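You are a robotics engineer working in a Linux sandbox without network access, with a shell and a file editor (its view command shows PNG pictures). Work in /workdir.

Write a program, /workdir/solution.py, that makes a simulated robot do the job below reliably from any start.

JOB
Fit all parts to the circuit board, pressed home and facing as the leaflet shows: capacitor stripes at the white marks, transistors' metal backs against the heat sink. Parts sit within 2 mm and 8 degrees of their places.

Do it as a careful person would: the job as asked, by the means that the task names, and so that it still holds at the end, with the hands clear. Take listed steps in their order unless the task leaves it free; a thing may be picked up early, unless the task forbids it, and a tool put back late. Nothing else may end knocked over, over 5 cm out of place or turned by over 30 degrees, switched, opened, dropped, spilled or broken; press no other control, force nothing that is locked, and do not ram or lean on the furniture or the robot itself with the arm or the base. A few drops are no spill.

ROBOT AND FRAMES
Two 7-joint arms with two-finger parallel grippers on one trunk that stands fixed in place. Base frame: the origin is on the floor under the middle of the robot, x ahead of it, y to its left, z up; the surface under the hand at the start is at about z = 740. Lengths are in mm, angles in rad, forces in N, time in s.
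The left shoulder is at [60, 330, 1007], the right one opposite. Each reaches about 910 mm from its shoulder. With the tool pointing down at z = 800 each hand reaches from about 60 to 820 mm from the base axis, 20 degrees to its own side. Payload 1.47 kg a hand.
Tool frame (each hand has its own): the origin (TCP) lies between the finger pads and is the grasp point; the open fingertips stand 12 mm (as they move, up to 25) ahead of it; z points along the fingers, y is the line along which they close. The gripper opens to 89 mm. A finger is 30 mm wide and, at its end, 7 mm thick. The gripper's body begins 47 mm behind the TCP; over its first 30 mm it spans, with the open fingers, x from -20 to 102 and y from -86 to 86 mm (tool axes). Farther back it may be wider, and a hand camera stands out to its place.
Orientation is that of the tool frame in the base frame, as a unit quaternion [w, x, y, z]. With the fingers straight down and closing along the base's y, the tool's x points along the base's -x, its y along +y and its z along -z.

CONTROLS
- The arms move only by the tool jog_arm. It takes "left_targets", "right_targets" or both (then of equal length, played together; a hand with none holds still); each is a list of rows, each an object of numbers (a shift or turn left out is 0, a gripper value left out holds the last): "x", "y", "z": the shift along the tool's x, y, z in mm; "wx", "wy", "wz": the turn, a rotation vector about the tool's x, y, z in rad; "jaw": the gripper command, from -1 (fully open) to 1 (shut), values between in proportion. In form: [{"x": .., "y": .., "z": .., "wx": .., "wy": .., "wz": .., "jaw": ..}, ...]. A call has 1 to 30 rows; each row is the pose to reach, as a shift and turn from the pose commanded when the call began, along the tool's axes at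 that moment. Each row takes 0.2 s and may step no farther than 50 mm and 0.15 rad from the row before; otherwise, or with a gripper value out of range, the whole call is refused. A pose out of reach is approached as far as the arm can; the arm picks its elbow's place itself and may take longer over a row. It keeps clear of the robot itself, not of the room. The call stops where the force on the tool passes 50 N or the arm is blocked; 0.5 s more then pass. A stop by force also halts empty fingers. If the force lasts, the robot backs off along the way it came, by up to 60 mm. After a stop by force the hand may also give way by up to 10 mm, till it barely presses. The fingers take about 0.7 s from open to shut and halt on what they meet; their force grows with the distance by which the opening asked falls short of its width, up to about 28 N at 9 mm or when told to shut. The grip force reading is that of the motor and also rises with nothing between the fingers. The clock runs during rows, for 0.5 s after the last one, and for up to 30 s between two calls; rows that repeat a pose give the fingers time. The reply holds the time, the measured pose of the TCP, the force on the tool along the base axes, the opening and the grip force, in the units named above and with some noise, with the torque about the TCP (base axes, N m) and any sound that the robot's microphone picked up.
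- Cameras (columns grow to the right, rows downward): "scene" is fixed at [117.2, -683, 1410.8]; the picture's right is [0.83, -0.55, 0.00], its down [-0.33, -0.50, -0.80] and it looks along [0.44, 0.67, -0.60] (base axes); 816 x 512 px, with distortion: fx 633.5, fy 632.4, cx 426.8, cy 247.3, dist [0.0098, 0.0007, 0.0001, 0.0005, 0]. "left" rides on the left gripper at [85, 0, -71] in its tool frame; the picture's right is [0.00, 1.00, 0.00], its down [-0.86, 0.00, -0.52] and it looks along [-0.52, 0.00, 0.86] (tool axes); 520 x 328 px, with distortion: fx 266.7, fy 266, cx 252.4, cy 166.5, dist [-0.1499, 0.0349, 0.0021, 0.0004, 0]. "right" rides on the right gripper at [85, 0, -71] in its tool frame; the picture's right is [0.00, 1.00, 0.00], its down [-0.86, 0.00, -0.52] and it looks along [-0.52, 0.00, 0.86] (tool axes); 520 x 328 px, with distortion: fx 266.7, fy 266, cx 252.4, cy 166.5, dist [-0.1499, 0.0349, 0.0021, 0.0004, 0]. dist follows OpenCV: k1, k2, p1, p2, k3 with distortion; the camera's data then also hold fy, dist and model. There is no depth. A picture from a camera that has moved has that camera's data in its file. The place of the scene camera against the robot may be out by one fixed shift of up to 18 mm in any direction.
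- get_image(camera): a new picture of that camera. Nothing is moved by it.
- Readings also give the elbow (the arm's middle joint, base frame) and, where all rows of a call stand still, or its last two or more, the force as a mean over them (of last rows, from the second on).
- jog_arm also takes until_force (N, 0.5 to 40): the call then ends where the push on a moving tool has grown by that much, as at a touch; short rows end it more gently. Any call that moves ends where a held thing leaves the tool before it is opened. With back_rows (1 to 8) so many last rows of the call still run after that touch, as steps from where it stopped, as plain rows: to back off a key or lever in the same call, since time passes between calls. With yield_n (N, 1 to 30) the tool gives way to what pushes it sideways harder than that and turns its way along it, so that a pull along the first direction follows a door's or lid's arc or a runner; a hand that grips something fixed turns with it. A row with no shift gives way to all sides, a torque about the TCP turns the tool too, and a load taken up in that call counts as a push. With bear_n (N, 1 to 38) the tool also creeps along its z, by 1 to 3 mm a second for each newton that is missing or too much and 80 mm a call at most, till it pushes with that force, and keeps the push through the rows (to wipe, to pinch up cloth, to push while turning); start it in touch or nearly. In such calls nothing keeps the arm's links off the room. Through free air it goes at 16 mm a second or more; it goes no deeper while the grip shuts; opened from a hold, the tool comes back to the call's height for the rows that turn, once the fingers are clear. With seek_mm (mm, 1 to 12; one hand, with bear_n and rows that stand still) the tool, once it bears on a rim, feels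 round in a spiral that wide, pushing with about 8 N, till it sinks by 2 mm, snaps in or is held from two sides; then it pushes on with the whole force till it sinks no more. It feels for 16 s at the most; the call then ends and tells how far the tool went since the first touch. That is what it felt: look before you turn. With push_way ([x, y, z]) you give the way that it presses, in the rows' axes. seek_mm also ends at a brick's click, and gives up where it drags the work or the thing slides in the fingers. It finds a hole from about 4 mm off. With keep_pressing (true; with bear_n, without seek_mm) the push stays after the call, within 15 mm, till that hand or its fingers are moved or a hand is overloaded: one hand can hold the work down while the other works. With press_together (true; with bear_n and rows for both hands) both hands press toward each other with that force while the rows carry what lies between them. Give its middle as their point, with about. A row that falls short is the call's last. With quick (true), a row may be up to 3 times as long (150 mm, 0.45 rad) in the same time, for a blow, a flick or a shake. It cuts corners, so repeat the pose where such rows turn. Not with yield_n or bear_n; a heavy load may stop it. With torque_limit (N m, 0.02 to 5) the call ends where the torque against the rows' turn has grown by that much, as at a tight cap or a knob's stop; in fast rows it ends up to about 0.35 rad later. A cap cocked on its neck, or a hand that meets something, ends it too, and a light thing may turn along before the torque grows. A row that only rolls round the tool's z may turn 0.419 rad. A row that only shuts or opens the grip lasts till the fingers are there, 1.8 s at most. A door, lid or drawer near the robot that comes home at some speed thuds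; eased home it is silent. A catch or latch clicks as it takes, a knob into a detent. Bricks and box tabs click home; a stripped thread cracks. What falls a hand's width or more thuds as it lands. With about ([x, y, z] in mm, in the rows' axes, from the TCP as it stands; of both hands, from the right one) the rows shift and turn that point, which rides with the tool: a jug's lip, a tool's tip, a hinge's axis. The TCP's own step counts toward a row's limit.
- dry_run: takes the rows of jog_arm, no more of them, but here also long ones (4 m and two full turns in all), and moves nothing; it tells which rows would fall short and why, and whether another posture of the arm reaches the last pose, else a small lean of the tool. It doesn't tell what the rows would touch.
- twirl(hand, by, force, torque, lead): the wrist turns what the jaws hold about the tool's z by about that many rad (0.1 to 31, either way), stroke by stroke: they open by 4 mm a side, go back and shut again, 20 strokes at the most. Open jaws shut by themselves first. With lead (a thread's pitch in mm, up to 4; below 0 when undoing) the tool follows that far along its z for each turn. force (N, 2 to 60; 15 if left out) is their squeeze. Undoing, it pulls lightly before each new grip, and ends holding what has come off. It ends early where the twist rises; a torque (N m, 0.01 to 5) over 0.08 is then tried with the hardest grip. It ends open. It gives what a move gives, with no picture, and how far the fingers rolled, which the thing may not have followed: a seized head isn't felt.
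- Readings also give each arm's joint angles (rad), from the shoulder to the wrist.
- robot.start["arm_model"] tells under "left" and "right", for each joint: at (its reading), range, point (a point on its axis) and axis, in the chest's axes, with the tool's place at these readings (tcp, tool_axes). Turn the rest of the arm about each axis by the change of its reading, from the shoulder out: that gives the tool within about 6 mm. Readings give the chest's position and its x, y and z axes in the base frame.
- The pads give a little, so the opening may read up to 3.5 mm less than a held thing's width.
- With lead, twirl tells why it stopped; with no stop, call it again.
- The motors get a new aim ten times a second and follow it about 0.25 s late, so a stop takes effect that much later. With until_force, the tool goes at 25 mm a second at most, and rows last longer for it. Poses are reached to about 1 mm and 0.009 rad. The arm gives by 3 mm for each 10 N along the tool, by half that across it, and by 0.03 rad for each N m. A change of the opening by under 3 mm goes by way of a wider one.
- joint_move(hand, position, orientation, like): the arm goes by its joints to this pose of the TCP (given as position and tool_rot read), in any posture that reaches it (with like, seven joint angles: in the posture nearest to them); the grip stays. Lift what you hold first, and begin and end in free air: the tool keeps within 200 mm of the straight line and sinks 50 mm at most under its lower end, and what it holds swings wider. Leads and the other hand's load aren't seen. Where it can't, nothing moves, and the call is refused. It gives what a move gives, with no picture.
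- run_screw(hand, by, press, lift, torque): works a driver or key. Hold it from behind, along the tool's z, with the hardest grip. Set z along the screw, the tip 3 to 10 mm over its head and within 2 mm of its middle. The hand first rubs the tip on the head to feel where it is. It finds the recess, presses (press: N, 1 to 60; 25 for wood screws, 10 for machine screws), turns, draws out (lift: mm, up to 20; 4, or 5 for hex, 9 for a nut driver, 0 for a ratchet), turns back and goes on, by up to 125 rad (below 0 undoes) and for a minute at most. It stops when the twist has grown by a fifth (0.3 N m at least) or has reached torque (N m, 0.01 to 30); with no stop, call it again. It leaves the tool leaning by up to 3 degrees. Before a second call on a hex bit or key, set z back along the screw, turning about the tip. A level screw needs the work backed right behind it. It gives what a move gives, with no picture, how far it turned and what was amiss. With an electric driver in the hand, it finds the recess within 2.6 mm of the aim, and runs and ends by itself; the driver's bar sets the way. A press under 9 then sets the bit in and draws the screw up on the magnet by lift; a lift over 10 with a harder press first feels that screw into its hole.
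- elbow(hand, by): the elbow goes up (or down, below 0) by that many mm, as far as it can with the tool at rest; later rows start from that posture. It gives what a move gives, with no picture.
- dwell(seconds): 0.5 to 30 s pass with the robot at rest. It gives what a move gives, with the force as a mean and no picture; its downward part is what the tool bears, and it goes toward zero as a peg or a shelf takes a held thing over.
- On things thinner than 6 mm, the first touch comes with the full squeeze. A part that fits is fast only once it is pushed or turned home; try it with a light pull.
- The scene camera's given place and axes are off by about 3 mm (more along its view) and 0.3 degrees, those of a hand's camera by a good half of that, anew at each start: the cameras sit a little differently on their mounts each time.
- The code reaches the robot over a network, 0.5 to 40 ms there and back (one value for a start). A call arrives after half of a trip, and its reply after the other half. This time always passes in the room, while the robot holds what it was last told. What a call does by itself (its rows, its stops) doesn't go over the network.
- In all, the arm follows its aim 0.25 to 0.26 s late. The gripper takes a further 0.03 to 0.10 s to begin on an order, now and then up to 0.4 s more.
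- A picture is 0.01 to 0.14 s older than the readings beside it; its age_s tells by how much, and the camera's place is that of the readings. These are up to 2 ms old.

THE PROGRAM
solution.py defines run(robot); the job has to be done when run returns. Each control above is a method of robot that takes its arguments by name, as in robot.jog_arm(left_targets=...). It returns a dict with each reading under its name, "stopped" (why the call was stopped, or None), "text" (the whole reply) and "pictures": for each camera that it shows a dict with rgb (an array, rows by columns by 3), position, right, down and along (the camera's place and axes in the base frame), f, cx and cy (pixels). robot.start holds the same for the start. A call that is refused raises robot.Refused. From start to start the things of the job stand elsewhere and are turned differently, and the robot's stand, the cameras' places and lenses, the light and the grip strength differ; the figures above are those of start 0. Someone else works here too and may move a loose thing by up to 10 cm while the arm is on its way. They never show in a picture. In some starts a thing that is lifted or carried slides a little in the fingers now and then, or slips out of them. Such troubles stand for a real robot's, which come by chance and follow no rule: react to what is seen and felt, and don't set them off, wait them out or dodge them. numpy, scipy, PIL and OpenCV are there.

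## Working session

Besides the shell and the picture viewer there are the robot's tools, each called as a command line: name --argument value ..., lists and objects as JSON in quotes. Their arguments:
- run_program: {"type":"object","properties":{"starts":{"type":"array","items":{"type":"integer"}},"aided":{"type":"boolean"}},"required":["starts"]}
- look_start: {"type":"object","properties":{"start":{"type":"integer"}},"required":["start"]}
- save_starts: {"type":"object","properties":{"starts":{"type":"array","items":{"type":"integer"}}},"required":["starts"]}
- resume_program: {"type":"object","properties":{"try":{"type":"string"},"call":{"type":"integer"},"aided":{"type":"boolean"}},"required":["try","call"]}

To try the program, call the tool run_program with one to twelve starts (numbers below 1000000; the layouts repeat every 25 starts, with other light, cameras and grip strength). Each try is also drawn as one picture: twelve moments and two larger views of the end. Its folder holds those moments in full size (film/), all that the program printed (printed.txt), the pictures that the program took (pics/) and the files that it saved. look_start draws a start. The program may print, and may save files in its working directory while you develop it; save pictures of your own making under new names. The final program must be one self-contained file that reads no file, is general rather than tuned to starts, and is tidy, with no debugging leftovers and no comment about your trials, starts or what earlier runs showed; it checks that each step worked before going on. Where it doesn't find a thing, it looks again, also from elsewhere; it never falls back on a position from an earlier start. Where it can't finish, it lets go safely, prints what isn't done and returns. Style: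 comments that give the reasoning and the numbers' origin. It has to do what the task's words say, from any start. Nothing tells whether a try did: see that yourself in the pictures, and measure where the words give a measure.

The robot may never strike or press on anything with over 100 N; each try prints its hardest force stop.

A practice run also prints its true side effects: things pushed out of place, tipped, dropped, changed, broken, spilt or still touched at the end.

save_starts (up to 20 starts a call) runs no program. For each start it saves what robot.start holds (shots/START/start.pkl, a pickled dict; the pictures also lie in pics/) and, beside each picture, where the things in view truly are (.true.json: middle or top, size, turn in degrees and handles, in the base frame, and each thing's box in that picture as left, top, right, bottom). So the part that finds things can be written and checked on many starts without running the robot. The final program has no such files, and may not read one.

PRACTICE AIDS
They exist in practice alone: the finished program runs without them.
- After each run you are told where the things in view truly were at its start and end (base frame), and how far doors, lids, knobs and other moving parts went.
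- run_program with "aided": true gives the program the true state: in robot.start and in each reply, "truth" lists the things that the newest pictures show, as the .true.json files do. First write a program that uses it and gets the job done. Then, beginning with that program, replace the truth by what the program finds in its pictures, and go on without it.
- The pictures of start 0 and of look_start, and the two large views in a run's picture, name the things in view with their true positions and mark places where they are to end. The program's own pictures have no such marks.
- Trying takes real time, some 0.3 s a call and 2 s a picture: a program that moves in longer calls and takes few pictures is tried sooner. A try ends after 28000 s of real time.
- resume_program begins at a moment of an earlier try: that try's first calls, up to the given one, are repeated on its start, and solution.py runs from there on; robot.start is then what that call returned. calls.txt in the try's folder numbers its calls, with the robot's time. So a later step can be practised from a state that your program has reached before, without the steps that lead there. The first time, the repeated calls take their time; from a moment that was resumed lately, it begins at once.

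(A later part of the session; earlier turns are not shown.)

```bash
cd /workdir; cat src/m5*.py src/m6*.py
```

```text
# ---------------------------------------------------------------- hands and arms

OPEN = 89.0  # the widest opening, from the task
CAMERA = np.array([85.0, 0, -71])  # its place and view in the tool frame, from the task
CAMERA_VIEW = unit([-0.5165, 0, 0.8563])
PAD_HALF = 15.5  # half a finger's width
GIVE = 0.3  # by so much the opening reads less than what is held
FINGER_BOXES = 8  # so many of the hand's boxes are fingers and their links


def tip(width):
    """How far the fingertips stand ahead of the TCP: they swing on links 55 mm long."""
    return np.sqrt(55.0 ** 2 - (35.5 - (OPEN - np.minimum(width, OPEN)) / 2) ** 2) - 30


def hand_boxes(width, opened=None):
    """The hand in its tool frame; with opened, all that the fingers sweep between the two."""
    inner, outer, end = width / 2, (opened or width) / 2, tip(width)
    back = tip(opened or width) - 41
    fingers = [box((-x, x), (s * a, s * b), z, FINGER) for x, a, b, z in (
        (PAD_HALF, inner, outer + 6.5, (back, end)),  # pad
        (8.5, inner + 6.5, outer + 14, (back, end - 8)),  # rib
        (14, inner, outer + 32, (back - 13, end - 41)),  # knuckle
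        (14, 0, max(57, outer + 45), (-70, back - 13))) for s in (1, -1)]
    return np.array(fingers + [
        box((-26, 34), (-54, 54), (-80, -42)), box((-38, 40), (-54, 54), (-155, -70)),  # body
        box((-58, -30), (-25, 25), (-122, -80)),  # plug
        box((72, 113), (-16, 16), (-100, -62), FINGER), box((30, 95), (-8, 8), (-145, -88), FINGER),  # camera
        box((-46, 46), (-46, 46), (-300, -150))])  # wrist


def downward_turns(leans, step):
    """Tool rotations that lean from straight down by these degrees to eight sides, each rolled all round."""
    tilts = [rad(a) * compass(t) for a in leans for t in (rad(np.arange(0, 360, 45)) if a else [0])]
    return (turn(tilts)[:, None] @ turn(rad(np.arange(0, 360, step))[:, None] * Z) @ DOWN).reshape(-1, 3, 3)


def limb(a, b, radius):
    """Boxes round the stretches from a to b."""
    T = pose(facing(b - a, Z + 0.01 * X), (a + b) / 2)
    T[:, 3, :2], T[:, 3, 2], T[:, 3, 3] = radius, norm(b - a, axis=1) / 2 + 0.7 * radius, UNKNOWN
    return T


class Arm:
    """One arm: its kinematics, what it holds and its ways of moving."""

    def __init__(self, cell, side):
        self.cell, self.side = cell, side
        self.sign = 1 if side == "left" else -1
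        self.other = None
        self.held = None  # the part in the fingers
        self.grip = None  # its pose in the tool frame
        self.held_width = 0.0  # the opening read when it was taken
        self.parked = False
        self.balance = np.zeros(3)  # its camera's colour cast
        self.model = cell.robot.start["arm_model"][side]
        self.zero, self.range = np.array(self.model["at"]), np.array(self.model["range"])
        self.set_frames(shift((0, 0, TABLE_HEIGHT - TABLE)), np.eye(4))

    def set_frames(self, base, mount):
        """base: the board's pose in this arm's readings; mount: the camera's true pose against its given one."""
        self.base, self.mount = base, mount
        start, m = self.cell.robot.start, self.model
        chest = inv(base) @ pose(np.array(start["chest axes"]).T, start["chest position"])
        self.points = apply(chest, m["point"])
        self.axes = unit(np.array(m["axis"]) @ chest[:3, :3].T)
        K = np.cross(np.eye(3), self.axes[:, None])
        self.rodrigues = np.stack([np.broadcast_to(np.eye(3), K.shape), K, K @ K], 1).reshape(7, 3, 9)
        self.tool_at_zero = chest @ pose(Rotation.from_matrix(np.array(m["tool_axes"]).T).as_matrix(), m["tcp"])
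        self.shoulder = self.points[1]

    def reading(self, name):
        return self.cell.readings[f"{self.side}_{name}"]

    @property
    def tool(self):
        w, *xyz = self.reading("tool_rot")
        return inv(self.base) @ pose(Rotation.from_quat([*xyz, w]).as_matrix(), self.reading("position"))

    @property
    def width(self):
        return self.reading("gripper_width")

    @property
    def joints(self):
        return np.array(self.reading("joint angles"))

    def forward(self, q):
        """Tool poses, and the joints' points and axes, for a stack of joint angles."""
        d = (q - self.zero).T
        turns = (np.stack([np.ones_like(d), np.sin(d), 1 - np.cos(d)], -1) @ self.rodrigues).reshape(7, len(q), 3, 3)
        for j in range(1, 7):
            turns[j] = turns[j - 1] @ turns[j]
        # A joint's own turn leaves its point and its axis where they are.
        axes, links = ((turns.reshape(7, 3 * len(q), 3) @ v[..., None]).reshape(7, len(q), 3) for v in (
            self.axes, np.diff(self.points, axis=0, append=self.tool_at_zero[None, :3, 3])))
        ends = self.points[0] + np.cumsum(links, 0)
        return pose(turns[6] @ self.tool_at_zero[:3, :3], ends[6]), (ends - links).swapaxes(0, 1), axes.swapaxes(0, 1)

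    def solve(self, T, rounds=22):
        """Joint angles for tool poses, elbow up, and how awkward they are (inf: out of reach).

        Damped least squares. The spare freedom keeps the arm in one upright plane, except
        where the upper arm leans back: then it leans straight back, not out toward the wall.
        """
        wrist = apply(T, (0, 0, -250)) - self.shoulder
        q = np.tile([0, 0.2, 0, 1.3, 0, 1.0, 0], (len(T), 1))
        heading = np.arctan2(wrist[:, 1], wrist[:, 0])
        q[:, 0] = heading * self.axes[0, 2]
        cost = np.full(len(T), np.inf)
        live = np.flatnonzero(norm(wrist, axis=1) < 760)
        if not len(live):
            return q, cost
        goal, a = T[live], q[live]
        now, _, axes = self.forward(a)
        roll = now[:, :3, :3].swapaxes(1, 2) @ goal[:, :3, :3]
        a[:, 6] += (np.arctan2(roll[:, 1, 0] - roll[:, 0, 1], roll[:, 0, 0] + roll[:, 1, 1])
                    * (axes[:, 6] * now[:, :3, 2]).sum(1))
        for k in range(rounds):
            now, points, axes = self.forward(a)
            error = np.c_[(goal - now)[:, :3, 3] / 300,
                          cross(now[:, :3, :3].swapaxes(1, 2), goal[:, :3, :3].swapaxes(1, 2)).sum(1) / 2]
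            Jt = np.concatenate([cross(axes, now[:, None, :3, 3] - points) / 300, axes], 2)
            J = Jt.swapaxes(1, 2)
            wish = np.zeros_like(a)
            if k < rounds - 4:
                back = np.clip((0.15 - a[:, 1]) / 0.4, 0, 1) * (heading[live] * self.sign < 0)
                wish[:, 0], wish[:, 2] = -0.6 * back * a[:, 0], -0.6 * (1 - back) * a[:, 2]
            step = wish + (Jt @ np.linalg.solve(J @ Jt + 1e-3 * np.eye(6),
                                                error[..., None] - J @ wish[..., None]))[..., 0]
            a += step * np.minimum(1, 0.6 / (abs(step).max(1, keepdims=True) + 1e-9))
            a[:, :6] = np.clip(a[:, :6], self.range[:6, 0] + 0.1, self.range[:6, 1] - 0.1)
        a[:, 6] = (a[:, 6] + np.pi) % (2 * np.pi) - np.pi
        # The elbow is all but straight at 0.65, the wrist's axes line up at 0, the roll ends at 3.05.
        good = ((norm(error, axis=1) < 0.004) & (angle(inv(now) @ goal) < 0.1)
                & (a[:, 3] > 0.68) & (a[:, 5] > 0.15) & (abs(a[:, 6]) < 2.92))
        awkward = (3 * np.maximum(0, 0.95 - a[:, 3]) + 4 * np.maximum(0, 0.4 - a[:, 5])
                   + np.maximum(0, abs(a[:, 6]) - 2.5) + 0.5 * np.maximum(0, abs(a[:, 4]) - 1.6)
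                   + 2 * np.maximum(0, a[:, 5] - 2.4) + 4 * np.maximum(0, a[:, 3] - 2.7))
        q[live], cost[live] = a, np.where(good, awkward, np.inf)
        return q, cost

    def links(self, q):
        """Boxes round the upper arm, the elbow, the forearm and the wrist's motor."""
        _, p, axes = self.forward(q)
        along = axes[:, 4] * np.sign(((p[:, 4] - p[:, 3]) * axes[:, 4]).sum(1, keepdims=True))
        bend = p[:, 4] - 340 * along
        return np.stack([limb(p[:, 1], p[:, 2], 62), limb(bend, p[:, 4], 50),
                         limb(p[:, 3] - 85 * axes[:, 3], p[:, 3] + 85 * axes[:, 3], 50),
                         limb(p[:, 4] - 35 * axes[:, 5], p[:, 4] + 35 * axes[:, 5], 48)], 1)

    def load(self):
        """The hand and what it holds, in the tool frame."""
        boxes = hand_boxes(self.width)
        return np.concatenate([boxes, placed(self.grip, self.held.kind.boxes)]) if self.held else boxes

    def body(self, q, T=None, load=None):
        """All boxes of the arm in these postures."""
        T = self.forward(q)[0] if T is None else T
        return np.concatenate([placed(T, self.load() if load is None else load), self.links(q)], 1)

    def body_now(self):
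        return self.body(self.joints[None], self.tool[None])[0]

    def resting_room(self):
        """The parked arm's boxes, grown by the 50 mm that the robot wants between its arms."""
        boxes = self.body(self.solve(self.rest_pose()[None])[0], load=hand_boxes(OPEN))[0]
        boxes[:, 3, :3] += 50
        return boxes

    def photograph(self):
        return Picture(self.cell.robot.get_image(camera=self.side)["pictures"][self.side], self)

    def jog(self, rows, **guards):
        self.parked &= all(set(row) == {"jaw"} for row in rows)
        return self.cell.command("jog_arm", **{f"{self.side}_targets": rows}, **guards)

    def set_width(self, width):
        if width < OPEN or self.width < OPEN - 3:
            self.jog([{"jaw": float(np.clip(1 - 2 * width / OPEN, -1, 1))}])

    def slide(self, T, step=25.0, rest=1, **guards):
        """Goes straight to a pose by steps of so many mm a row; returns why it stopped early, or None."""
        D = inv(self.tool) @ T
        whole = np.r_[D[:3, 3], Rotation.from_matrix(D[:3, :3]).as_rotvec()]
        n = int(np.clip(np.ceil(max(norm(whole[:3]) / step, norm(whole[3:]) / 0.12)), 1, 30 - rest))
        rows = [dict(zip(("x", "y", "z", "wx", "wy", "wz"), map(float, whole * min(1, (k + 1) / n))))
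                for k in range(n + rest)]
        return self.jog(rows, **guards)["stopped"]

    def nudge(self, by, **options):
        """Slides by a shift along the board's axes."""
        return self.slide(shift(by) @ self.tool, **options)

    def path_is_free(self, a, b, obstacles, margin):
        """Whether the joints may go evenly from a to b, also by joint_move's own limits."""
        s = np.linspace(0, 1, 6 + int(8 * abs(a - b).max()))[:, None]
        q = a + s * (b - a)
        T = self.forward(q)[0]
        p = T[:, :3, 3]
        if norm(p - p[0] - s * (p[-1] - p[0]), axis=1).max() > 180 or p[:, 2].min() < p[[0, -1], 2].min() - 40:
            return False
        body = self.body(q, T)
        for boxes in obstacles:  # it keeps the margin, or draws away where an end of the path is nearer
            room = gaps(body, boxes)
            ends = np.where(s[:, 0] < 0.5, room[0], room[-1])
            if (room < np.minimum(margin, ends - 2 + 2 * margin * np.minimum(s, 1 - s)[:, 0])).any():
                return False
        return True

    def way_points(self, T):
        """Where the hand is, T, and poses to go by: at rest, and above, behind and all round these two."""
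        ends = np.array([self.tool, T])
        inward = unit((self.shoulder - ends[:, :3, 3]) * (1, 1, 0))
        aside = shift(RANDOM.normal((-20, 30 * self.sign, 50), 50, (7, 1, 3))) @ ends
        return np.concatenate([ends, [self.rest_pose(), self.rest_pose(True)], shift(110 * Z + 60 * inward) @ ends,
                               ends @ shift(-70 * Z), *aside])

    def travel(self, T, margins=(20, 20, 9)):
        """Goes to a pose through free air, by the quickest chain of way points that is clear."""
        stops, obstacles = self.way_points(T), (self.cell.things(), self.cell.unexplored, self.other.body_now())
        q, awkward = self.solve(stops)
        if np.isinf(awkward[1]):
            raise NoWay("a pose is out of reach")
        room = gaps(self.body(q, stops), np.concatenate(obstacles))
        q[0], awkward[0] = self.joints, 0
        awkward[2:][room[2:] < margins[0]] = np.inf
        if self.held:  # beyond the bench's edge, a part that slips would fall to the floor
            awkward += 4 * (stops[:, 0, 3] < -180)
        # A leg takes a second, and another for each rad. Legs are checked only as they are needed.
        times = 1 + abs(q[:, None] - q).max(2) + (awkward[:, None] + awkward) / 2
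        clear, at, refusals = set(), 0, 0
        while at != 1:
            onward, way = dijkstra(times, indices=1, return_predecessors=True)[1], [at]
            while way[-1] not in (1, -9999):
                way.append(onward[way[-1]])
            if way[-1] != 1:
                if len(margins) == 1:
                    raise NoWay("no free way for the arm")
                return self.travel(T, margins[1:])
            for a, b in sorted(set(itertools.pairwise(way)) - clear, key=min):
                if not self.path_is_free(q[a], q[b], obstacles, margins[0]):
                    times[a, b] = times[b, a] = np.inf
                    break
                clear.add((a, b))
            else:
                if self.swing(stops[way[1]], q[way[1]]):
                    at = way[1]
                    continue
                times[at, way[1]] = times[way[1], at] = np.inf
                refusals += 1
                if refusals == 4:
                    raise NoWay("the robot refuses to go there")

    def swing(self, T, q):
        """Goes by the joints to a pose and posture; False if the robot refuses.

        With a load, joint_move takes no turn of much over 2.5 rad, so long ways are cut up.
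        """
        way = np.linspace(self.joints, q, 13)
        poses = self.forward(way)[0]
        turning = max(angle(inv(poses[:-1]) @ poses[1:]).sum(), abs(way[-1] - way[0]).max())
        legs = min(4, int(turning / 2.2) + 1) if self.held else 1
        poses[-1], self.parked = T, False
        for k in range(12 // legs, 13, 12 // legs):
            goal = self.base @ poses[k]
            *xyz, w = Rotation.from_matrix(goal[:3, :3]).as_quat()
            try:
                reply = self.cell.command("joint_move", hand=self.side, position=goal[:3, 3].tolist(),
                                          orientation=[float(c) for c in (w, *xyz)], like=way[k].tolist())
            except self.cell.robot.Refused:
                return False
            if reply["stopped"]:
                raise Setback(f"the arm was stopped on its way: {reply['stopped']}")
        return True

    def roll_to(self, angle7):
        """Turns the last joint alone."""
        q = np.r_[self.joints[:6], angle7]
        now, then = self.forward(np.array([self.joints, q]))[0]
        if not self.swing(self.tool @ inv(now) @ then, q):
            raise NoWay("the wrist could not be turned")

    def rest_pose(self, ahead=False):
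        """High up beside the arm's own shoulder, or ahead of it; the wrist's roll is in mid-range."""
        place = (400, self.sign * 270, 1020) if ahead else (300, self.sign * 380, 1020)
        return inv(self.base) @ pose(turn(np.pi * Z) @ DOWN, place)

    def draw_elbow_in(self):
        """Takes the posture that solve() prefers, with the tool where it is."""
        q, cost = self.solve(self.tool[None])
        q[0, 6] = np.clip(self.joints[6] + (q[0, 6] - self.joints[6] + np.pi) % (2 * np.pi) - np.pi, -2.9, 2.9)
        T = self.forward(q)[0][0]
        if norm(T[:3, 3] - self.tool[:3, 3]) < 20:
            self.swing(T, q[0])

    def park(self):
        if not self.parked:
            self.travel(self.rest_pose())
            self.parked = True

    def viewpoints(self, target, distance, leans=(0, 20, 40)):
        """Reachable, free tool poses whose camera looks at target: poses, view directions, joints, costs."""
        R, obstacles = downward_turns(leans, 30), self.cell.obstacles()
        views = R @ CAMERA_VIEW
        T = pose(R, target - distance * views - R @ CAMERA)
        keep = (views[:, 2] < -0.6) & (gaps(placed(T, hand_boxes(OPEN)), obstacles) > 22)
        T, views = T[keep], views[keep]
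        q, cost = self.solve(T)
        keep = np.isfinite(cost) & (gaps(self.links(q), obstacles) > 25)
        return T[keep], views[keep], q[keep], (cost + np.arccos(np.clip(-T[:, 2, 2], -1, 1)))[keep]

    def photograph_from(self, poses, q):
        """Pictures from these poses, always going on to the nearest one; unreachable ones are left out."""
        todo, pictures = list(range(len(poses))), []
        if todo:
            self.other.park()
            self.set_width(OPEN)
        while todo:
            k = min(todo, key=lambda k: abs(q[k] - self.joints).max())
            todo.remove(k)
            try:
                self.travel(poses[k])
            except Setback:
                continue
            pictures.append(self.photograph())
        return pictures


# ---------------------------------------------------------------- the workplace

class Cell:
    """The robot, and all that is known about the things on the bench."""

    def __init__(self, robot):
        self.robot, self.readings = robot, robot.start
        self.left, self.right = self.arms = [Arm(self, "left"), Arm(self, "right")]
        self.left.other, self.right.other = self.right, self.left
        self.kinds, self.parts = kinds_in_order(), []
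        self.gone = {}  # for a kind, where a part of it was before it fell or was moved
        self.blanks = []  # kinds and places where a part was thought to be, and wasn't
        self.snapped = False  # whether a part was heard to snap home
        self.bench = self.leaflet = np.zeros((0, 4, 4))
        # Where the hands don't go for lack of knowledge: at first, low over the bench and into its far half.
        self.unexplored = np.array([box((200, 1200), (-900, 900), (-90, 60)), box((660, 1200), (-900, 900), (0, 260))])

    def command(self, name, **arguments):
        """Moves the robot, and notices a snap or a part that has left the fingers."""
        reply = self.readings = getattr(self.robot, name)(**arguments)
        self.snapped |= "snap" in reply["text"]
        arm = self.holder()
        if arm and arm.width < 0.5 * arm.held_width - 0.3:
            arm.held.pose = arm.tool @ arm.grip
            self.forget(arm.held)
            arm.held = None
            raise Setback("it slipped out of the fingers")
        if name == "joint_move" and "left the tool" in (reply["stopped"] or "") and not arm:
            return self.command(name, **arguments)  # late news of a slip that was noticed before
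        return reply

    def holder(self):
        return next((arm for arm in self.arms if arm.held), None)

    def forget(self, part):
        self.parts.remove(part)
        self.gone[part.kind] = np.r_[part.middle[:2], support(part.middle) + 10]

    def fixed(self):
        """The bench, the leaflet and the scene camera."""
        camera = apply(inv(self.right.base), self.robot.start["pictures"]["scene"]["position"])
        return np.concatenate([self.bench, self.leaflet, box(*(camera[:, None] + [-40, 40]))[None]])

    def things(self, but=None):
        """The boxes of all that stands on the bench."""
        held = [arm.held for arm in self.arms]
        return np.concatenate([self.fixed()] + [p.boxes() for p in self.parts if p is not but and p not in held])

    def obstacles(self):
        return np.concatenate([self.things(), self.unexplored])

    def loose(self, but):
        return np.concatenate([np.zeros((0, 4, 4))] + [p.boxes() for p in self.parts if not p.fitted and p is not but])

    def nearer_arm(self, point):
        return min(self.arms, key=lambda arm: norm(point - arm.shoulder))

    def find_board(self):
        """Looks from above till the board shows, and takes its frame for both arms."""
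        for arm in self.arms:
            arm.draw_elbow_in()
        for x, y, lean in ((420, 0, -12), (420, -150, 0), (420, 150, 0), (330, 0, -25), (520, 0, -20)):
            arm = self.left if y > 0 else self.right
            # The camera is on the robot's side of the hand, so that it looks down and ahead.
            T = pose(turn(-rad(lean) * Y) @ DOWN, (x, y, 320))
            for picture in arm.photograph_from([T], arm.solve(T[None])[0]):
                for board in rough_board_poses(picture)[:1]:
                    for a in self.arms:
                        a.set_frames(a.base @ board, a.mount)
                    self.bench = np.concatenate([BENCH, ROOM])
                    # The leaflet stands somewhere behind the tray.
                    behind = placed(shift((170, 0, TABLE)) @ pose(LEAFLET_LEAN), box((0, 200), (-630, 630), (0, 310))[None])
                    self.unexplored = np.concatenate([LOOSE_LAYER, behind])
                    return arm
        raise Setback("the circuit board was not found")

    def calibrate(self, arm):
        """Five views of the board with the wrist turned far apart fix the camera's place on the hand."""
        pictures, taken = [], []
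        for count in (5, 3, 3):
            T, views, q, cost = arm.viewpoints(np.zeros(3), 215, (0, 15, 30))
            features = np.c_[T[:, :3, 0], 1.5 * views]
            k = spread_out(features, cost - 3 * views[:, 2] ** 2, count, taken, 2.0)
            taken += list(features[k])
            pictures += arm.photograph_from(T[k], q[k])
            if calibrate(arm, pictures) >= 4:
                return pictures
        raise Setback(f"the {arm.side} camera could not be calibrated on the board")

    def overview(self, arm, scatter=0.0):
        """Pictures of the arm's half of the bench, each from another side than its neighbours."""
        poses, joints, taken = [], [], []
        for x, y in ((-130, 70), (-130, 230), (-120, 400), (20, 420), (-10, 300), (0, 170), (150, 70), (160, 230), (150, 390)):
            place = np.array([x, arm.sign * y, MAT_TOP]) + RANDOM.normal(0, scatter, 3) * (1, 1, 0)
            T, views, q, cost = arm.viewpoints(place, 250, (0, 20))
            for k in spread_out(views, cost - 3 * views[:, 2] ** 2 + RANDOM.normal(0, scatter / 60, len(T)), 1, taken[-2:], 0.6):
                poses.append(T[k])
                joints.append(q[k])
                taken.append(views[k])
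        return arm.photograph_from(poses, joints)

    def survey(self):
        """Finds the board, the leaflet and the parts."""
        first, pictures = self.find_board(), []
        for arm in (first, first.other):
            pictures += self.calibrate(arm)[::3]
            own = self.overview(arm)
            arm.balance = colour_balance(own)
            pictures += own
        T, sureness = find_leaflet(pictures)
        if sureness > 0.5:
            self.leaflet, self.unexplored = placed(T, LEAFLET), LOOSE_LAYER
        self.take_stock(pictures)

    def take_stock(self, pictures):
        """Finds all loose parts anew in pictures of the whole bench."""
        self.parts, self.blanks = [p for p in self.parts if p.fitted], []
        wanted = {kind: len(kind.homes) - sum(p.kind is kind for p in self.parts) for kind in self.kinds}
        self.parts += find_parts(wanted, pictures, self.things())

    def bench_pictures(self):
        return self.overview(self.left, 35) + self.overview(self.right, 35)

    def close_pictures(self, place, radius, count=3):
        """Pictures of a place from different sides, as close as the open hand can safely come."""
        arm, pictures = self.nearer_arm(place), []
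        for arm, distance in itertools.product((arm, arm.other), 165 + 0.65 * radius + np.array([0, 50])):
            T, views, q, cost = arm.viewpoints(place, distance)
            others = self.things()
            others = others[norm(others[:, :3, 3] - place, axis=1) > 0.6 * radius]
            # Views that something stands in the way of cost more.
            cost += [3 * np.mean(cast(eye, unit(place + 8 * AROUND[100::20] - eye), others)[0] < distance - radius)
                     for eye in apply(T, CAMERA)]
            k = spread_out(views, cost + RANDOM.normal(0, 0.3, len(T)), count - len(pictures))
            pictures += arm.photograph_from(T[k], q[k])
            if len(pictures) == count:
                break
        return pictures

    def look_at(self, part, least):
        """Measures a loose part and its neighbours from close by; False, and forgotten, if it isn't there."""
        pictures = []
        for _ in range(2):  # a second look where the first leaves doubt
            pictures += self.close_pictures(part.middle, part.kind.radius)
            for p in self.parts:
                if p is not part and not p.fitted and norm(p.middle - part.middle) < p.kind.radius + part.kind.radius + 30:
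                    fit = locate(p.kind, p.middle, pictures, self.things(but=p), seeds=[p.pose])
                    p.pose = fit.pose if fit and fit.quality > 0.9 else p.pose
            fit = locate(part.kind, part.middle, pictures, self.things(but=part), seeds=[part.pose])
            if not fit or fit.quality < 0.5 or fit.quality > 1.1 and fit.lead > SURE / 2:
                break
        if fit and fit.quality > least:
            part.pose, part.lead = fit.pose, min(fit.lead, 5 * SURE)
            return True
        self.give_up(part)
        return False

    def give_up(self, part):
        self.blanks.append((part.kind, part.middle))
        self.forget(part)

    def search(self, kind, pictures, least):
        """A part that these pictures hint at and a close look bears out, or None."""
        for part in find_parts({kind: 3}, pictures, self.things(), 0.6, [at for k, at in self.blanks if k is kind]):
            self.parts.append(part)
            there = self.look_at(part, least)
            self.gone.pop(kind, None)
            if there:
                return part
        return None

    def known_part(self, kind, least):
        """A loose part of this kind, of those seen so far. One that is gone can't be far, and may be in the way."""
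        while True:
            if kind in self.gone:
                part = (self.search(kind, self.close_pictures(self.gone.pop(kind), 140, 4), least)
                        or self.search(kind, self.bench_pictures(), least))
                if part:
                    return part
            parts = [p for p in self.parts if p.kind is kind and not p.fitted]
            if not parts:
                return None
            # What lies on the board goes first, then what lies clear of the others.
            part = min(parts, key=lambda p: p.setbacks - 9 * (support(p.middle) > FOAM_TOP)
                       - gaps(p.boxes()[None], self.loose(p), 15)[0] / 20)
            if self.look_at(part, least):
                return part

    def next_part(self, kind):
        """A loose part of this kind, just measured; None if none is found on the whole bench."""
        part = self.known_part(kind, 0.9)
        for least in (0.9, 0.8, 0.65):  # the later, the poorer a likeness is worth a try
            if not part:
                pictures = self.bench_pictures()
                self.take_stock(pictures)  # it may have been taken for something else
                part = self.known_part(kind, least) or self.search(kind, pictures, least)
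        return part
```

```bash
cd /workdir; cat src/m7*.py; cat dev/x_dev.py; cat dev/build.py
```

```text
# ---------------------------------------------------------------- choosing grasps
# A grasp is the tool's pose in the part's frame, the width held and a cost. Costs are in
# one loose unit: 1 is about what a lean of 35 degrees or a 4 mm shallow grip adds in risk.

GRASP = np.dtype([("pose", float, (4, 4)), ("width", float), ("cost", float)])
PASS_COST = 2.5  # of handing a part from one hand to the other
ABOVE = 52.0  # so high over its home, a part's pins clear the heat sink, the tallest part
PICK_SPARE, RELEASE_SPARE = 2.5, 1.3  # the least that each finger stands off a part when the hand is open


def grasp_list(rows):
    return np.array(rows, GRASP).view(np.recarray)


def joined(*lists):
    return np.concatenate(lists).view(np.recarray)


def with_costs(grasps, cost):
    grasps = grasps.copy()
    grasps.cost = cost
    return grasps


def sample(grasps, count):
    """Some of the grasps that are possible: the cheapest, and others of every sort."""
    grasps = grasps[np.isfinite(grasps.cost)]
    order = np.argsort(grasps.cost)
    return grasps[np.r_[order[:count // 4], RANDOM.permutation(order[count // 4:])][:count]]


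def hands(T, widths, spare):
    """The boxes of hands at these tool poses, with all that they sweep when opened by spare a side."""
    boxes = np.empty((len(T), len(hand_boxes(OPEN)), 4, 4))
    for width in set(widths):
        boxes[widths == width] = placed(T[widths == width], hand_boxes(width, width + 2 * spare))
    return boxes


def without_clashes(kind, grasps):
    """Nothing but the pads may touch the part; its boxes are up to 1.5 mm too large where it is round."""
    return grasps[gaps(hands(grasps.pose, grasps.width + 3.2, 0)[:, :4], kind.boxes, 1) > 0]


@functools.cache
def square_grasps(kind):
    """Grasps on opposite faces: every 15 degrees round each closing axis, at several depths and side shifts."""
    rows = []
    for axis, width, bulk, extra in kind.holds:
        points = (np.indices((9, 9, 9)).reshape(3, -1).T / 4 - 1) * bulk[3, :3] @ bulk[:3, :3].T
        points = points[abs(points @ axis) < 0.01]
        for z in turn(rad(np.arange(0, 360, 15))[:, None] * axis) @ (X if abs(axis[2]) > 0.5 else Z):
            R = facing(z, np.cross(axis, z))
            across, _, along = (points @ R).T
            half, deep = across.max(), 2 * along.max()
            sides = [0, 17, -17, 36, -36] if half > 40 else [0] + [
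                s * (half + PAD_HALF - covered) for covered in (7, 10, 14, 19) if covered < 2 * half - 3 for s in (1, -1)]
            for side, depth in itertools.product(sides, {*np.minimum([5.5, 7, 9, 12, 16, 21], deep + 4), deep - 1.6, deep - 2.3}):
                end = depth - deep / 2
                inside = np.minimum(np.minimum(end - along, along - end + 30), PAD_HALF - abs(across - side))
                if inside.max() > np.clip(deep - 2.5, 1, 3.5) and depth < 30:
                    touched = points[inside > 0]
                    length = np.sqrt(12 * touched.var(0).sum()) + 0.1
                    lever = norm(bulk[:3, 3] + touched.mean(0) - kind.middle)
                    cost = extra + 4 / inside.max() + 6 / length + lever / 40
                    T = pose(R, bulk[:3, 3] + R @ (side, 0, end - tip(width)))
                    rows += [(T, width, cost), (T @ pose(turn(np.pi * Z)), width, cost)]
    return without_clashes(kind, grasp_list(rows))


def rough_grasps(part):
    """Grasps from above on whatever sticks out, for a part whose faces can't be got at. It will turn in them."""
    kind, rows = part.kind, []
    points = np.r_[kind.edges[:, :3], kind.points[kind.few]]
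    # The headings count from the part's most level axis, so that some of them are square to it.
    level = part.pose[:3, np.argmin(abs(part.pose[2, :3]) - 0.3 * Y * (kind.radius > 50))]
    leans = np.r_[0, (14, 24, 34, 44) + RANDOM.uniform(-5, 5, 4)]  # by chance, so that another call finds others
    turns = turn(np.arctan2(level[1], level[0]) * Z) @ downward_turns(leans, 90 if kind.radius > 50 else 15)
    sides = (0, 20, -20, 42, -42) if kind.radius > 50 else (0, 9, -9, 16, -16)
    depths = 2.7 * 1.3 ** (np.arange(8) + np.r_[0, RANDOM.uniform(-0.5, 0.5, 7)])
    for R in part.pose[:3, :3].T @ turns[abs(turns[:, 2, 1]) < 0.4]:
        p = (points - kind.middle) @ R
        for side, depth in itertools.product(sides, depths):
            end = p[:, 2].min() + depth
            inside = np.minimum(end - p[:, 2], PAD_HALF - abs(p[:, 0] - side))
            near, firm = p[inside > -1, 1], p[inside > min(2.5, depth / 2)]
            # The widest points must lie well inside the pads, and so nearly opposite that friction holds.
            if len(firm) and max(5, np.ptp(near) - 1) < np.ptp(firm[:, 1]) < 70:
                a, b = (firm[s * firm[:, 1] > (s * firm[:, 1]).max() - 0.7].mean(0) for s in (1, -1))
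                width, skew = np.ceil(np.ptp(near)), norm((a - b)[::2]) / (a - b)[1]
                T = pose(R, kind.middle + R @ (side, (near.max() + near.min()) / 2, end - tip(width)))
                rows += [(T, width, 3 + 8 * skew + 10 / depth + norm(a + b) / 40)] * int(skew < 0.6)
    return grasp_list(rows)


def lean(T):
    return np.arccos(np.clip(-T[..., 2, 2], -1, 1))


def hovering(arm, T):
    """The pose that a hand comes to a grasp from: above all loose parts, and easier to reach."""
    return shift(15 * Z + 15 * unit((arm.shoulder - T[..., :3, 3]) * (1, 1, 0))) @ T @ shift(-55 * Z)


def reach_costs(arm, P, grasps, picking, obstacles):
    """What it costs to pick up or to fit a part at P with these grasps; inf where it can't be done.

    obstacles: sets of boxes, each with the least gap that the open hand must leave to it.
    """
    T = P @ grasps.pose
    most_lean, spare, before = (62, PICK_SPARE, hovering(arm, T)) if picking else (48, RELEASE_SPARE, shift(ABOVE * Z) @ T)
    cost = np.where(lean(T) < rad(most_lean), grasps.cost + (lean(T) / rad(35)) ** 2, np.inf)
    for boxes, least in obstacles:
        k = np.flatnonzero(np.isfinite(cost))
        if len(k) and len(boxes):
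            near = boxes[gaps(boxes[:, None], box(*(P[:3, 3, None] + [-330, 330]))[None], 1) < 1]
            gap = gaps(hands(T[k], grasps.width[k], spare), near, 4)
            cost[k] += np.where(gap > least, 0.06 * (4 - gap) ** 2 + 3 * (gap < 1), np.inf)
    # Solving for the joints is slow, so only the 150 best and 350 others are tried.
    k = np.argsort(cost)[:np.isfinite(cost).sum()]
    k = np.r_[k[:150], RANDOM.permutation(k[150:])[:350]]
    total, awkward = np.full(len(cost), np.inf), np.zeros(len(cost))
    for poses in (T, before):
        q, more = arm.solve(poses[k])
        awkward[k] += more / 2
        k = k[np.isfinite(more) & (gaps(arm.links(q), obstacles[0][0], 15) >= 15)]
    total[k] = cost[k] + awkward[k]
    return total


def passing_costs(givers, takers):
    """For each pair of grasps, the taker's cost plus that of passing; inf where the jaws would meet."""
    def jaws(grasps):
        boxes = grasps.pose @ shift((tip(grasps.width)[:, None] - 20) * Z)
        boxes[:, 3, :3] = np.array([PAD_HALF, 6.5, 20]) + grasps.width[:, None] / 2 * Y
        return boxes[:, None]

    i, j = np.indices((len(givers), len(takers))).reshape(2, -1)
    # The hands' bodies need their fingers to point at least 70 degrees apart.
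    apart = np.arccos(np.clip((givers.pose[i, :3, 2] * takers.pose[j, :3, 2]).sum(1), -1, 1))
    gap = np.full(len(i), -1.0)
    k = np.flatnonzero(apart > rad(70))
    gap[k] = gaps(jaws(givers)[i[k]], jaws(takers)[j[k]], 5)
    cost = PASS_COST + takers.cost[j] + 0.1 * (5 - gap) ** 2 + 0.3 * abs(apart - rad(105))
    return np.where(gap > 1.8, cost, np.inf).reshape(len(givers), len(takers))


class Plan:
    """The ways to bring a part of one kind to one home, as things stand on the board."""

    def __init__(self, cell, kind, home):
        self.cell, self.kind, self.home = cell, kind, home
        self.hard = np.concatenate([cell.fixed()] + [p.boxes() for p in cell.parts if p.fitted])
        self.grasps, self.known_takers = square_grasps(kind), {}
        self.fitters = {arm: sample(with_costs(self.grasps, self.fitting_costs(arm, self.grasps).min(0)), 160)
                        for arm in cell.arms}

    def fitting_costs(self, arm, grasps, least=1.2):
        """Of pressing the part home with these grasps, for each way that it may face."""
        off_centre = norm(apply(grasps.pose, 18 * Z)[:, :2], axis=1) / 40
        return np.array([reach_costs(arm, self.home @ way, grasps, False, [(self.hard, least)]) + off_centre
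                         for way in self.kind.ways])

    def takers(self, arm):
        """Grasps with which this arm may take the part over: to fit it, or to hand it back."""
        if arm not in self.known_takers:
            grasps = sample(self.grasps, 400)
            back = passing_costs(grasps, self.fitters[arm.other]).min(1, initial=np.inf)
            self.known_takers[arm] = joined(self.fitters[arm], sample(with_costs(grasps, grasps.cost + back), 140))
        return self.known_takers[arm]

    def picks(self, arm, part, grasps, least):
        """Those of the grasps that pick the part up, the best first, with the cost of the whole way home."""
        # The fingers may brush other loose parts aside.
        hard = np.concatenate([self.hard, arm.other.resting_room()])
        costs = reach_costs(arm, part.pose, grasps, True, [(hard, least), (self.cell.loose(part), -4)])
        grasps = sample(with_costs(grasps, costs), 400)
        onward = self.fitting_costs(arm, with_costs(grasps, 0)).min(0)
        if len(grasps) and (grasps.cost + onward).min() > 4:
            onward = np.minimum(onward, passing_costs(grasps, self.takers(arm.other)).min(1, initial=np.inf))
        # A part that can't be brought home from where it lies can still be laid down elsewhere.
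        grasps.cost += np.minimum(onward, 15)
        return grasps[np.argsort(grasps.cost)]

    def best_pick(self, part):
        """The arm and the grasp to pick the part up with. Grasps like those that failed on it cost more."""
        best = None
        # Where nothing else will do, the fingers may graze the bench; the force guard stops them.
        for rough, least in [(False, 1.2), (True, 1.2), (False, 0.2)] + [(True, 0.2), (True, -0.5)] * 3:
            if best and (best[1].cost < 14 or least < 1):
                break
            grasps = rough_grasps(part) if rough else self.grasps
            for failed in part.failed_grasps:
                grasps = with_costs(grasps, grasps.cost + 3 * (abs(grasps.pose[:, :3, 1] @ failed[:3, 1]) > 0.9)
                                    * (1 + (grasps.pose[:, :3, 2] @ failed[:3, 2] > 0.9)) / 2)
            for arm in self.cell.arms:
                for grasp in self.picks(arm, part, grasps, least)[:1]:
                    if not best or grasp.cost < best[1].cost:
                        best = arm, grasp
        if not best:
            raise Setback("no hand can get at it")
        return best

    def handover(self, giver, held):
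        """The best taker's grasp for a part held so, and the part's pose for the handover; or None."""
        takers = self.takers(giver.other)
        takers = with_costs(takers, passing_costs(held, takers)[0])
        takers = takers[np.isfinite(takers.cost)]
        takers = takers[gaps(hands(takers.pose, takers.width, 4), hands(held.pose, held.width, 4)[0], 2) > 1.5]
        for taker in takers[np.argsort(takers.cost)][:12]:
            P = meeting_pose(giver, held[0], taker, self.kind)
            if P is not None:
                return taker, P
        return None


def stations(holder, count):
    """A choice of places for the hands to meet, and their costs.

    As a part may slip, the best are low over the nearer foam pad, far from the board and the bench's edge.
    """
    places = np.array(list(itertools.product((-130, -70, -10, 40), (-250, -195, -100, 0, 100, 195, 250),
                                             (70, 95, 130, 180))), float)
    x, y, z = places.T
    floor = support(places)
    cost = (z / 100 + np.maximum(0, -x) / 130 + 1.3 * (floor > FOAM_TOP) + 0.2 * (floor < FOAM_TOP)
            + abs(y - holder.tool[1, 3]) / 700)
    k = RANDOM.choice(len(places), count, p=np.exp(-cost) / np.exp(-cost).sum())
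    return places[k], cost[k]


def meeting_pose(giver, given, taken, kind):
    """A pose of the part in which both arms reach their grasps, each coming from its own side; or None."""
    a, b = given.pose[:3, 2], taken.pose[:3, 2]
    # Turned so, the fingers form a V that opens upward; it may also lean and swivel.
    V = facing(-giver.sign * Y, -Z) @ facing(a - b, a + b + (0.003, 0.002, 0.001)).T
    leans = np.arange(0, 360, 30) if norm(a + b) < 0.8 else np.arange(-60, 61, 20)
    R = np.array([turn(rad(swivel) * Z) @ turn(rad(tip_over) * X) @ turn(rad(roll) * Y) @ V
                  for swivel in (-30, 0, 30) for tip_over in (-20, 0, 20) for roll in leans])
    places, cost = stations(giver, 300)
    R = RANDOM.choice(R, len(places))
    P = pose(R, places - R @ kind.middle)
    obstacles, bodies = giver.cell.obstacles(), []
    for arm, grasp, back in ((giver.other, taken, 60), (giver, given, 60), (giver.other, taken, 0), (giver, given, 0)):
        T = P @ grasp.pose @ shift(-back * Z)
        q, awkward = arm.solve(T)
        body = arm.body(q, T, hand_boxes(grasp.width, grasp.width + 12))
        keep = np.isfinite(awkward) & (gaps(body, obstacles, 25) > 24)
        P, cost, bodies = P[keep], (cost + awkward / 2 + lean(T) ** 2 / 8)[keep], [b[keep] for b in bodies + [body]]
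    # The last five boxes are the wrist and the links.
    cost[np.minimum(gaps(bodies[2][:, -5:], bodies[3]), gaps(bodies[3][:, -5:], bodies[2])) < 20] = np.inf
    return P[cost.argmin()] if np.isfinite(cost).any() else None


# ===== development logging =====
import pickle,time,traceback,os,sys
np.set_printoptions(suppress=True,precision=2,linewidth=200)
NAMES={'power transistor':'transistor','heat sink':'heat sink','capacitor':'capacitor','relay':'relay','choke coil':'choke','screw terminal':'terminal','yellow blade fuse':'yellow fuse','orange blade fuse':'orange fuse','logic card':'logic card'}
class D: log=None; truth=[]; n=0; cell=None; fits=[]; pics=[]; depth=0; t0=time.time(); setbacks=[]; stage=[]; counts={}
def L(*a): print(f"{D.cell.readings['time_s']:6.0f}",' '*len(D.stage),*a,file=D.log,flush=True)
def terr(kind,T):
    c=(kind.corners.max(0)+kind.corners.min(0))/2; b=D.cell.right.base[:3,3]
    b0=np.r_[np.round((b[:2]-[45,11])/50)*50+[45,11],770.]
    ts=[t for t in D.truth if NAMES.get(t['name'])==kind.name]
    if not ts: return ''
    t=min(ts,key=lambda t:norm(apply(T,c)+b0-t['centre'])); best=None
    for W in kind.ways:
        R=(T@W)[:3,:3]@turn(-np.pi/2*Z)
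        e=(np.degrees(np.arctan2(R[1,0],R[0,0]))-t['yaw']+180)%360-180,np.degrees(np.arccos(np.clip(R[2,2],-1,1)))-t['tilt']
        if best is None or abs(e[0])<abs(best[0]): best=e
    return f"ERR{(apply(T,c)+b0-t['centre']).round(1)} yaw{best[0]:.0f} tilt{best[1]:.0f}({t['tilt']})"
def fs(f): return f"q{f.quality:.2f} c{f.colour:.2f}{f.colours.round(1)} o{f.outline:.2f} lead{min(9999,getattr(f,'lead',0)):.0f}"
def dp(kind,A,B): return f"d{(apply(A,kind.middle)-apply(B,kind.middle)).round(1)} {np.degrees(angle(inv(A)@B)):.1f}deg"
def wrap(owner,name,before=None,after=None):
    g=globals(); f=getattr(owner,name) if owner else g[name]
    def w(*a,**k):
        if before: L(name,before(*a,**k))
        D.stage.append(name); D.counts[name]=D.counts.get(name,0)+1
        try: r=f(*a,**k)
        except Setback as e:
            if not hasattr(e,'seen'): e.seen=1; L('SETBACK',e); D.setbacks.append(f"{D.now}@{D.cell.readings['time_s']:.0f} {name}: {e}")
            raise
        finally: D.stage.pop()
        if after:
            s=after(r,*a,**k)
            if s: L('=',name,s)
        return r
    setattr(owner,name,w) if owner else g.__setitem__(name,w)
D.now='survey'
def save_state(cell,tag):
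    st=cell.robot.start
    with open('states.pkl','ab') as f: pickle.dump(dict(tag=tag,n=D.n,arms={a.side:(a.base,a.mount,a.balance,a.parked) for a in cell.arms},leaflet=cell.leaflet,unexplored=cell.unexplored,
        parts=[(p.kind.name,p.pose,p.home) for p in cell.parts],start={'arm_model':st['arm_model'],'chest axes':st['chest axes'],'chest position':st['chest position'],'pictures':{'scene':{'position':st['pictures']['scene']['position']}}},readings={k:v for k,v in cell.readings.items() if k not in('pictures','truth','arm_model')}),f)
def _fill(cell,kind,home):
    r=_fill2(cell,kind,home); save_state(cell,D.now); return r+f" call {D.n}"
def _fill2(cell,kind,home): D.now=f"{kind.name}{[id(h) for h in kind.homes].index(id(home))+1}"; return f"######## {D.now} cpu {time.process_time():.0f} real {time.time()-D.t0:.0f}"
def gdesc(g): return f"w{g.width:.1f} cost{g.cost:.1f} z{g.pose[:3,2].round(1)} y{g.pose[:3,1].round(1)} tip{apply(g.pose,tip(g.width)*Z).round(1)}"
wrap(None,'fill',_fill)
wrap(Cell,'survey'); wrap(Cell,'look_at',lambda c,p,l:f"{p.kind.name} {p.middle.round()} z{p.pose[:3,2]}")
wrap(Cell,'next_part'); wrap(Cell,'search',lambda c,k,p,l:f'{k.name} {len(p)} pictures {l}'); wrap(Cell,'take_stock',None,lambda r,c,p:' '.join(['MISSING']+[k.name for k in c.kinds if len(k.homes)>sum(x.kind is k for x in c.parts)])); wrap(Plan,'best_pick'); wrap(Cell,'overview',lambda c,a,*s:a.side)
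wrap(None,'find_leaflet',None,lambda r,p:f"{r[0][:3,3].round()} {r[1]:.2f}")
wrap(None,'locate',None,lambda r,k,*a,**kw:None if 'find_parts' in D.stage else 'none' if r is None else f"{k.name} {fs(r)} {dp(k,r.pose,kw['seeds'][0])} {terr(k,r.pose)}")
_FP=find_parts
def find_parts(*a,**k):
    g=_FP(*a,**k)
    while True:
        D.stage.append('find_parts')
        try: x=next(g,None)
        finally: D.stage.pop()
        if x is None: return
        L('found',f"{x.kind.name} {x.middle.round()} q{x.fit.quality:.1f} {terr(x.kind,x.pose)}"); yield x
_R=refine
def refine(kind,T,views,*a,**k):
    r=_R(kind,T,views,*a,**k)
    if D.stage[-1:]==['check_fitted']: L('there',fs(Fit(kind,*r)),dp(kind,r[0],T))
    return r
wrap(None,'pick_up',lambda a,p,g:f"{a.side} {gdesc(g)} lean{np.degrees(lean(p.pose@g.pose)):.0f}")
wrap(None,'still_there',None,lambda r,*a:f"{r} {fs(D.lastfit)}")
wrap(None,'close_on',None,lambda r,a,T,w:f"width {a.width} of {w} off {(inv(T)@a.tool)[:3,3].round(1)}")
wrap(None,'inspect',lambda a:a.side,lambda r,a:terr(a.held.kind,a.tool@a.grip))
wrap(None,'fit_in_hand',None,lambda r,k,g,l,w,v:f"{fs(r)} {dp(k,r.pose,g)} w{w:.1f} y{r.pose[1,:3]}")
wrap(None,'hand_over',lambda a,g,P:f"from {a.side} {gdesc(g)} at {P[:3,3].round()}")
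wrap(None,'press_home',lambda a,g:f"{a.side} lean{np.degrees(lean(g@inv(a.grip))):.0f}",lambda r,a,g:f"{r} {(inv(g)@a.tool@a.grip)[:3,3].round(1)} {np.degrees(angle(inv(g)@a.tool@a.grip)):.1f}deg")
for n in ('let_go','lay_down','recover','check_fitted'): wrap(None,n,lambda *a,**k:'')
_F=Fit.__init__
def _fi(s,*a): _F(s,*a); D.lastfit=s
Fit.__init__=_fi
_V=View.__init__
def _vi(s,picture,*a,**k): _V(s,picture,*a,**k); s.made=(picture.n,a,k)
View.__init__=_vi
_B=best_fit
def best_fit(kind,T,views,*a,**k):
    r=_B(kind,T,views,*a,**k)
    if 'find_parts' not in D.stage:
        with open('fits.pkl','ab') as f: pickle.dump(dict(kind=kind.name,now=D.now,stage=list(D.stage),t=D.cell.readings['time_s'],seed=(a[0][0] if len(a[0]) else T[0]),views=[v.made for v in views],pose=r.pose,text=fs(r),widths=[a.width for a in D.cell.arms],truth=D.truth),f)
    return r
def _photo(self):
    r=D.cell.robot.get_image(camera=self.side); D.n+=1; p=Picture(r['pictures'][self.side],self); p.n=D.n
    old=[t for t in D.truth if not any(u['name']==t['name'] and (norm(np.subtract(u['centre'],t['centre']))<12) for u in r.get('truth',[]))]
    D.truth=(old if D.now=='survey' else [])+list(r.get('truth',[]))
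    with open('pics.pkl','ab') as f: pickle.dump(dict(n=D.n,side=self.side,shot={k:v for k,v in p.shot.items() if k!='rgb'},hands=p.hands,tool=self.tool,base=self.base,mount=self.mount,balance=self.balance,stage=list(D.stage),now=D.now,truth=r.get('truth',[])),f)
    return p
Arm.photograph=_photo
_C=Cell.command
LIMIT=3600; REAL=5400
def _cmd(self,name,**k):
    if self.readings['time_s']>LIMIT or time.time()-D.t0>REAL: raise RuntimeError('too long')
    try: r=_C(self,name,**k)
    except Setback:
        D.n+=1; r=self.readings; L(f"#{D.n}",name,'DROP',[g.round() for g in self.gone.values()],[a.width for a in self.arms],str(r['stopped'])[:60]); raise
    except self.robot.Refused as e: L('REFUSED',name,str(e)[:170],*([getattr(self,k['hand']).joints,np.array(k['like']),bool(getattr(self,k['hand']).held)] if 'like' in k else [])); raise
    D.n+=1; s='left' if 'left_targets' in k or k.get('hand')=='left' else 'right'
    if name=='joint_move' and abs(np.array(r[s+'_joint angles'])-k['like']).max()>0.4: L('POSTURE',s,np.array(r[s+'_joint angles']),np.array(k['like'])); D.setbacks.append('POSTURE')
    heard=[l for l in r['text'].split('\n') if 'heard' in l]
    if r['stopped'] or heard or D.stage[-1:]==['press_home'] or 'bear_n' in k:
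        a=getattr(self,s); L(f"#{D.n}",name,s,'F',r[s+'_force'],*(['M',r[s+'_moment'],k.get('bear_n'),'seek'*('seek_mm' in k)] if 'bear_n' in k else []),'w',a.width,(a.tool@a.grip)[:3,3].round(1) if a.held else a.tool[:3,3].round(1),*heard,str(r['stopped'] or '').replace('the force on the tool changed by as much as was asked; the commanded pose now lies on the row\'s line, as far along as the tool got','FORCE')[:260])
    return r
Cell.command=_cmd
_I=Cell.__init__
def _ci(s,robot): _I(s,robot); D.cell=s
Cell.__init__=_ci
_run=run
STATE=None
def resumed(robot):
    import base64
    S=pickle.loads(base64.b64decode(STATE)); robot.start={**S['readings'],**S['start']}; D.n=S['n']
    def survey(cell):
        K={k.name:k for k in cell.kinds}; cell.bench=np.r_[BENCH,ROOM]; cell.leaflet=S['leaflet']; cell.unexplored=S['unexplored']
        for a in cell.arms: b,m,a.balance,a.parked=S['arms'][a.side]; a.set_frames(b,m)
        for name,T,home in S['parts']:
            p=Part(K[name],T); cell.parts.append(p)
            if home is not None: p.home=[h for h in K[name].homes if np.allclose(h,home)][0]
    Cell.survey=survey
    global fill; f=fill; left=[STOP_AFTER]
    def fill(cell,kind,home):
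        if any(p.home is home for p in cell.parts) or left[0]<=0: return None
        left[0]-=1; return f(cell,kind,home)
def run(robot):
    D.log=open('log.txt','w')
    if STATE: resumed(robot)
    try: _run(robot)
    except Exception: print(traceback.format_exc()[-900:]); print(traceback.format_exc(),file=D.log,flush=True)
    import resource
    print('sim',round(D.cell.readings['time_s']),'real',round(time.time()-D.t0),'cpu',round(time.process_time()),'MB',resource.getrusage(0).ru_maxrss//1024,'calls',D.n,'insp',D.counts.get('inspect'),'|',' | '.join(D.setbacks)[:900])
import sys,glob
src=''.join(open(f).read() for f in sorted(glob.glob('/workdir/src/m*.py')))
open('/workdir/dev/lib.py','w').write(src)
extra=''.join(open('/workdir/dev/'+f).read() for f in sys.argv[1:])
open('/workdir/solution.py','w').write(src+extra)
```

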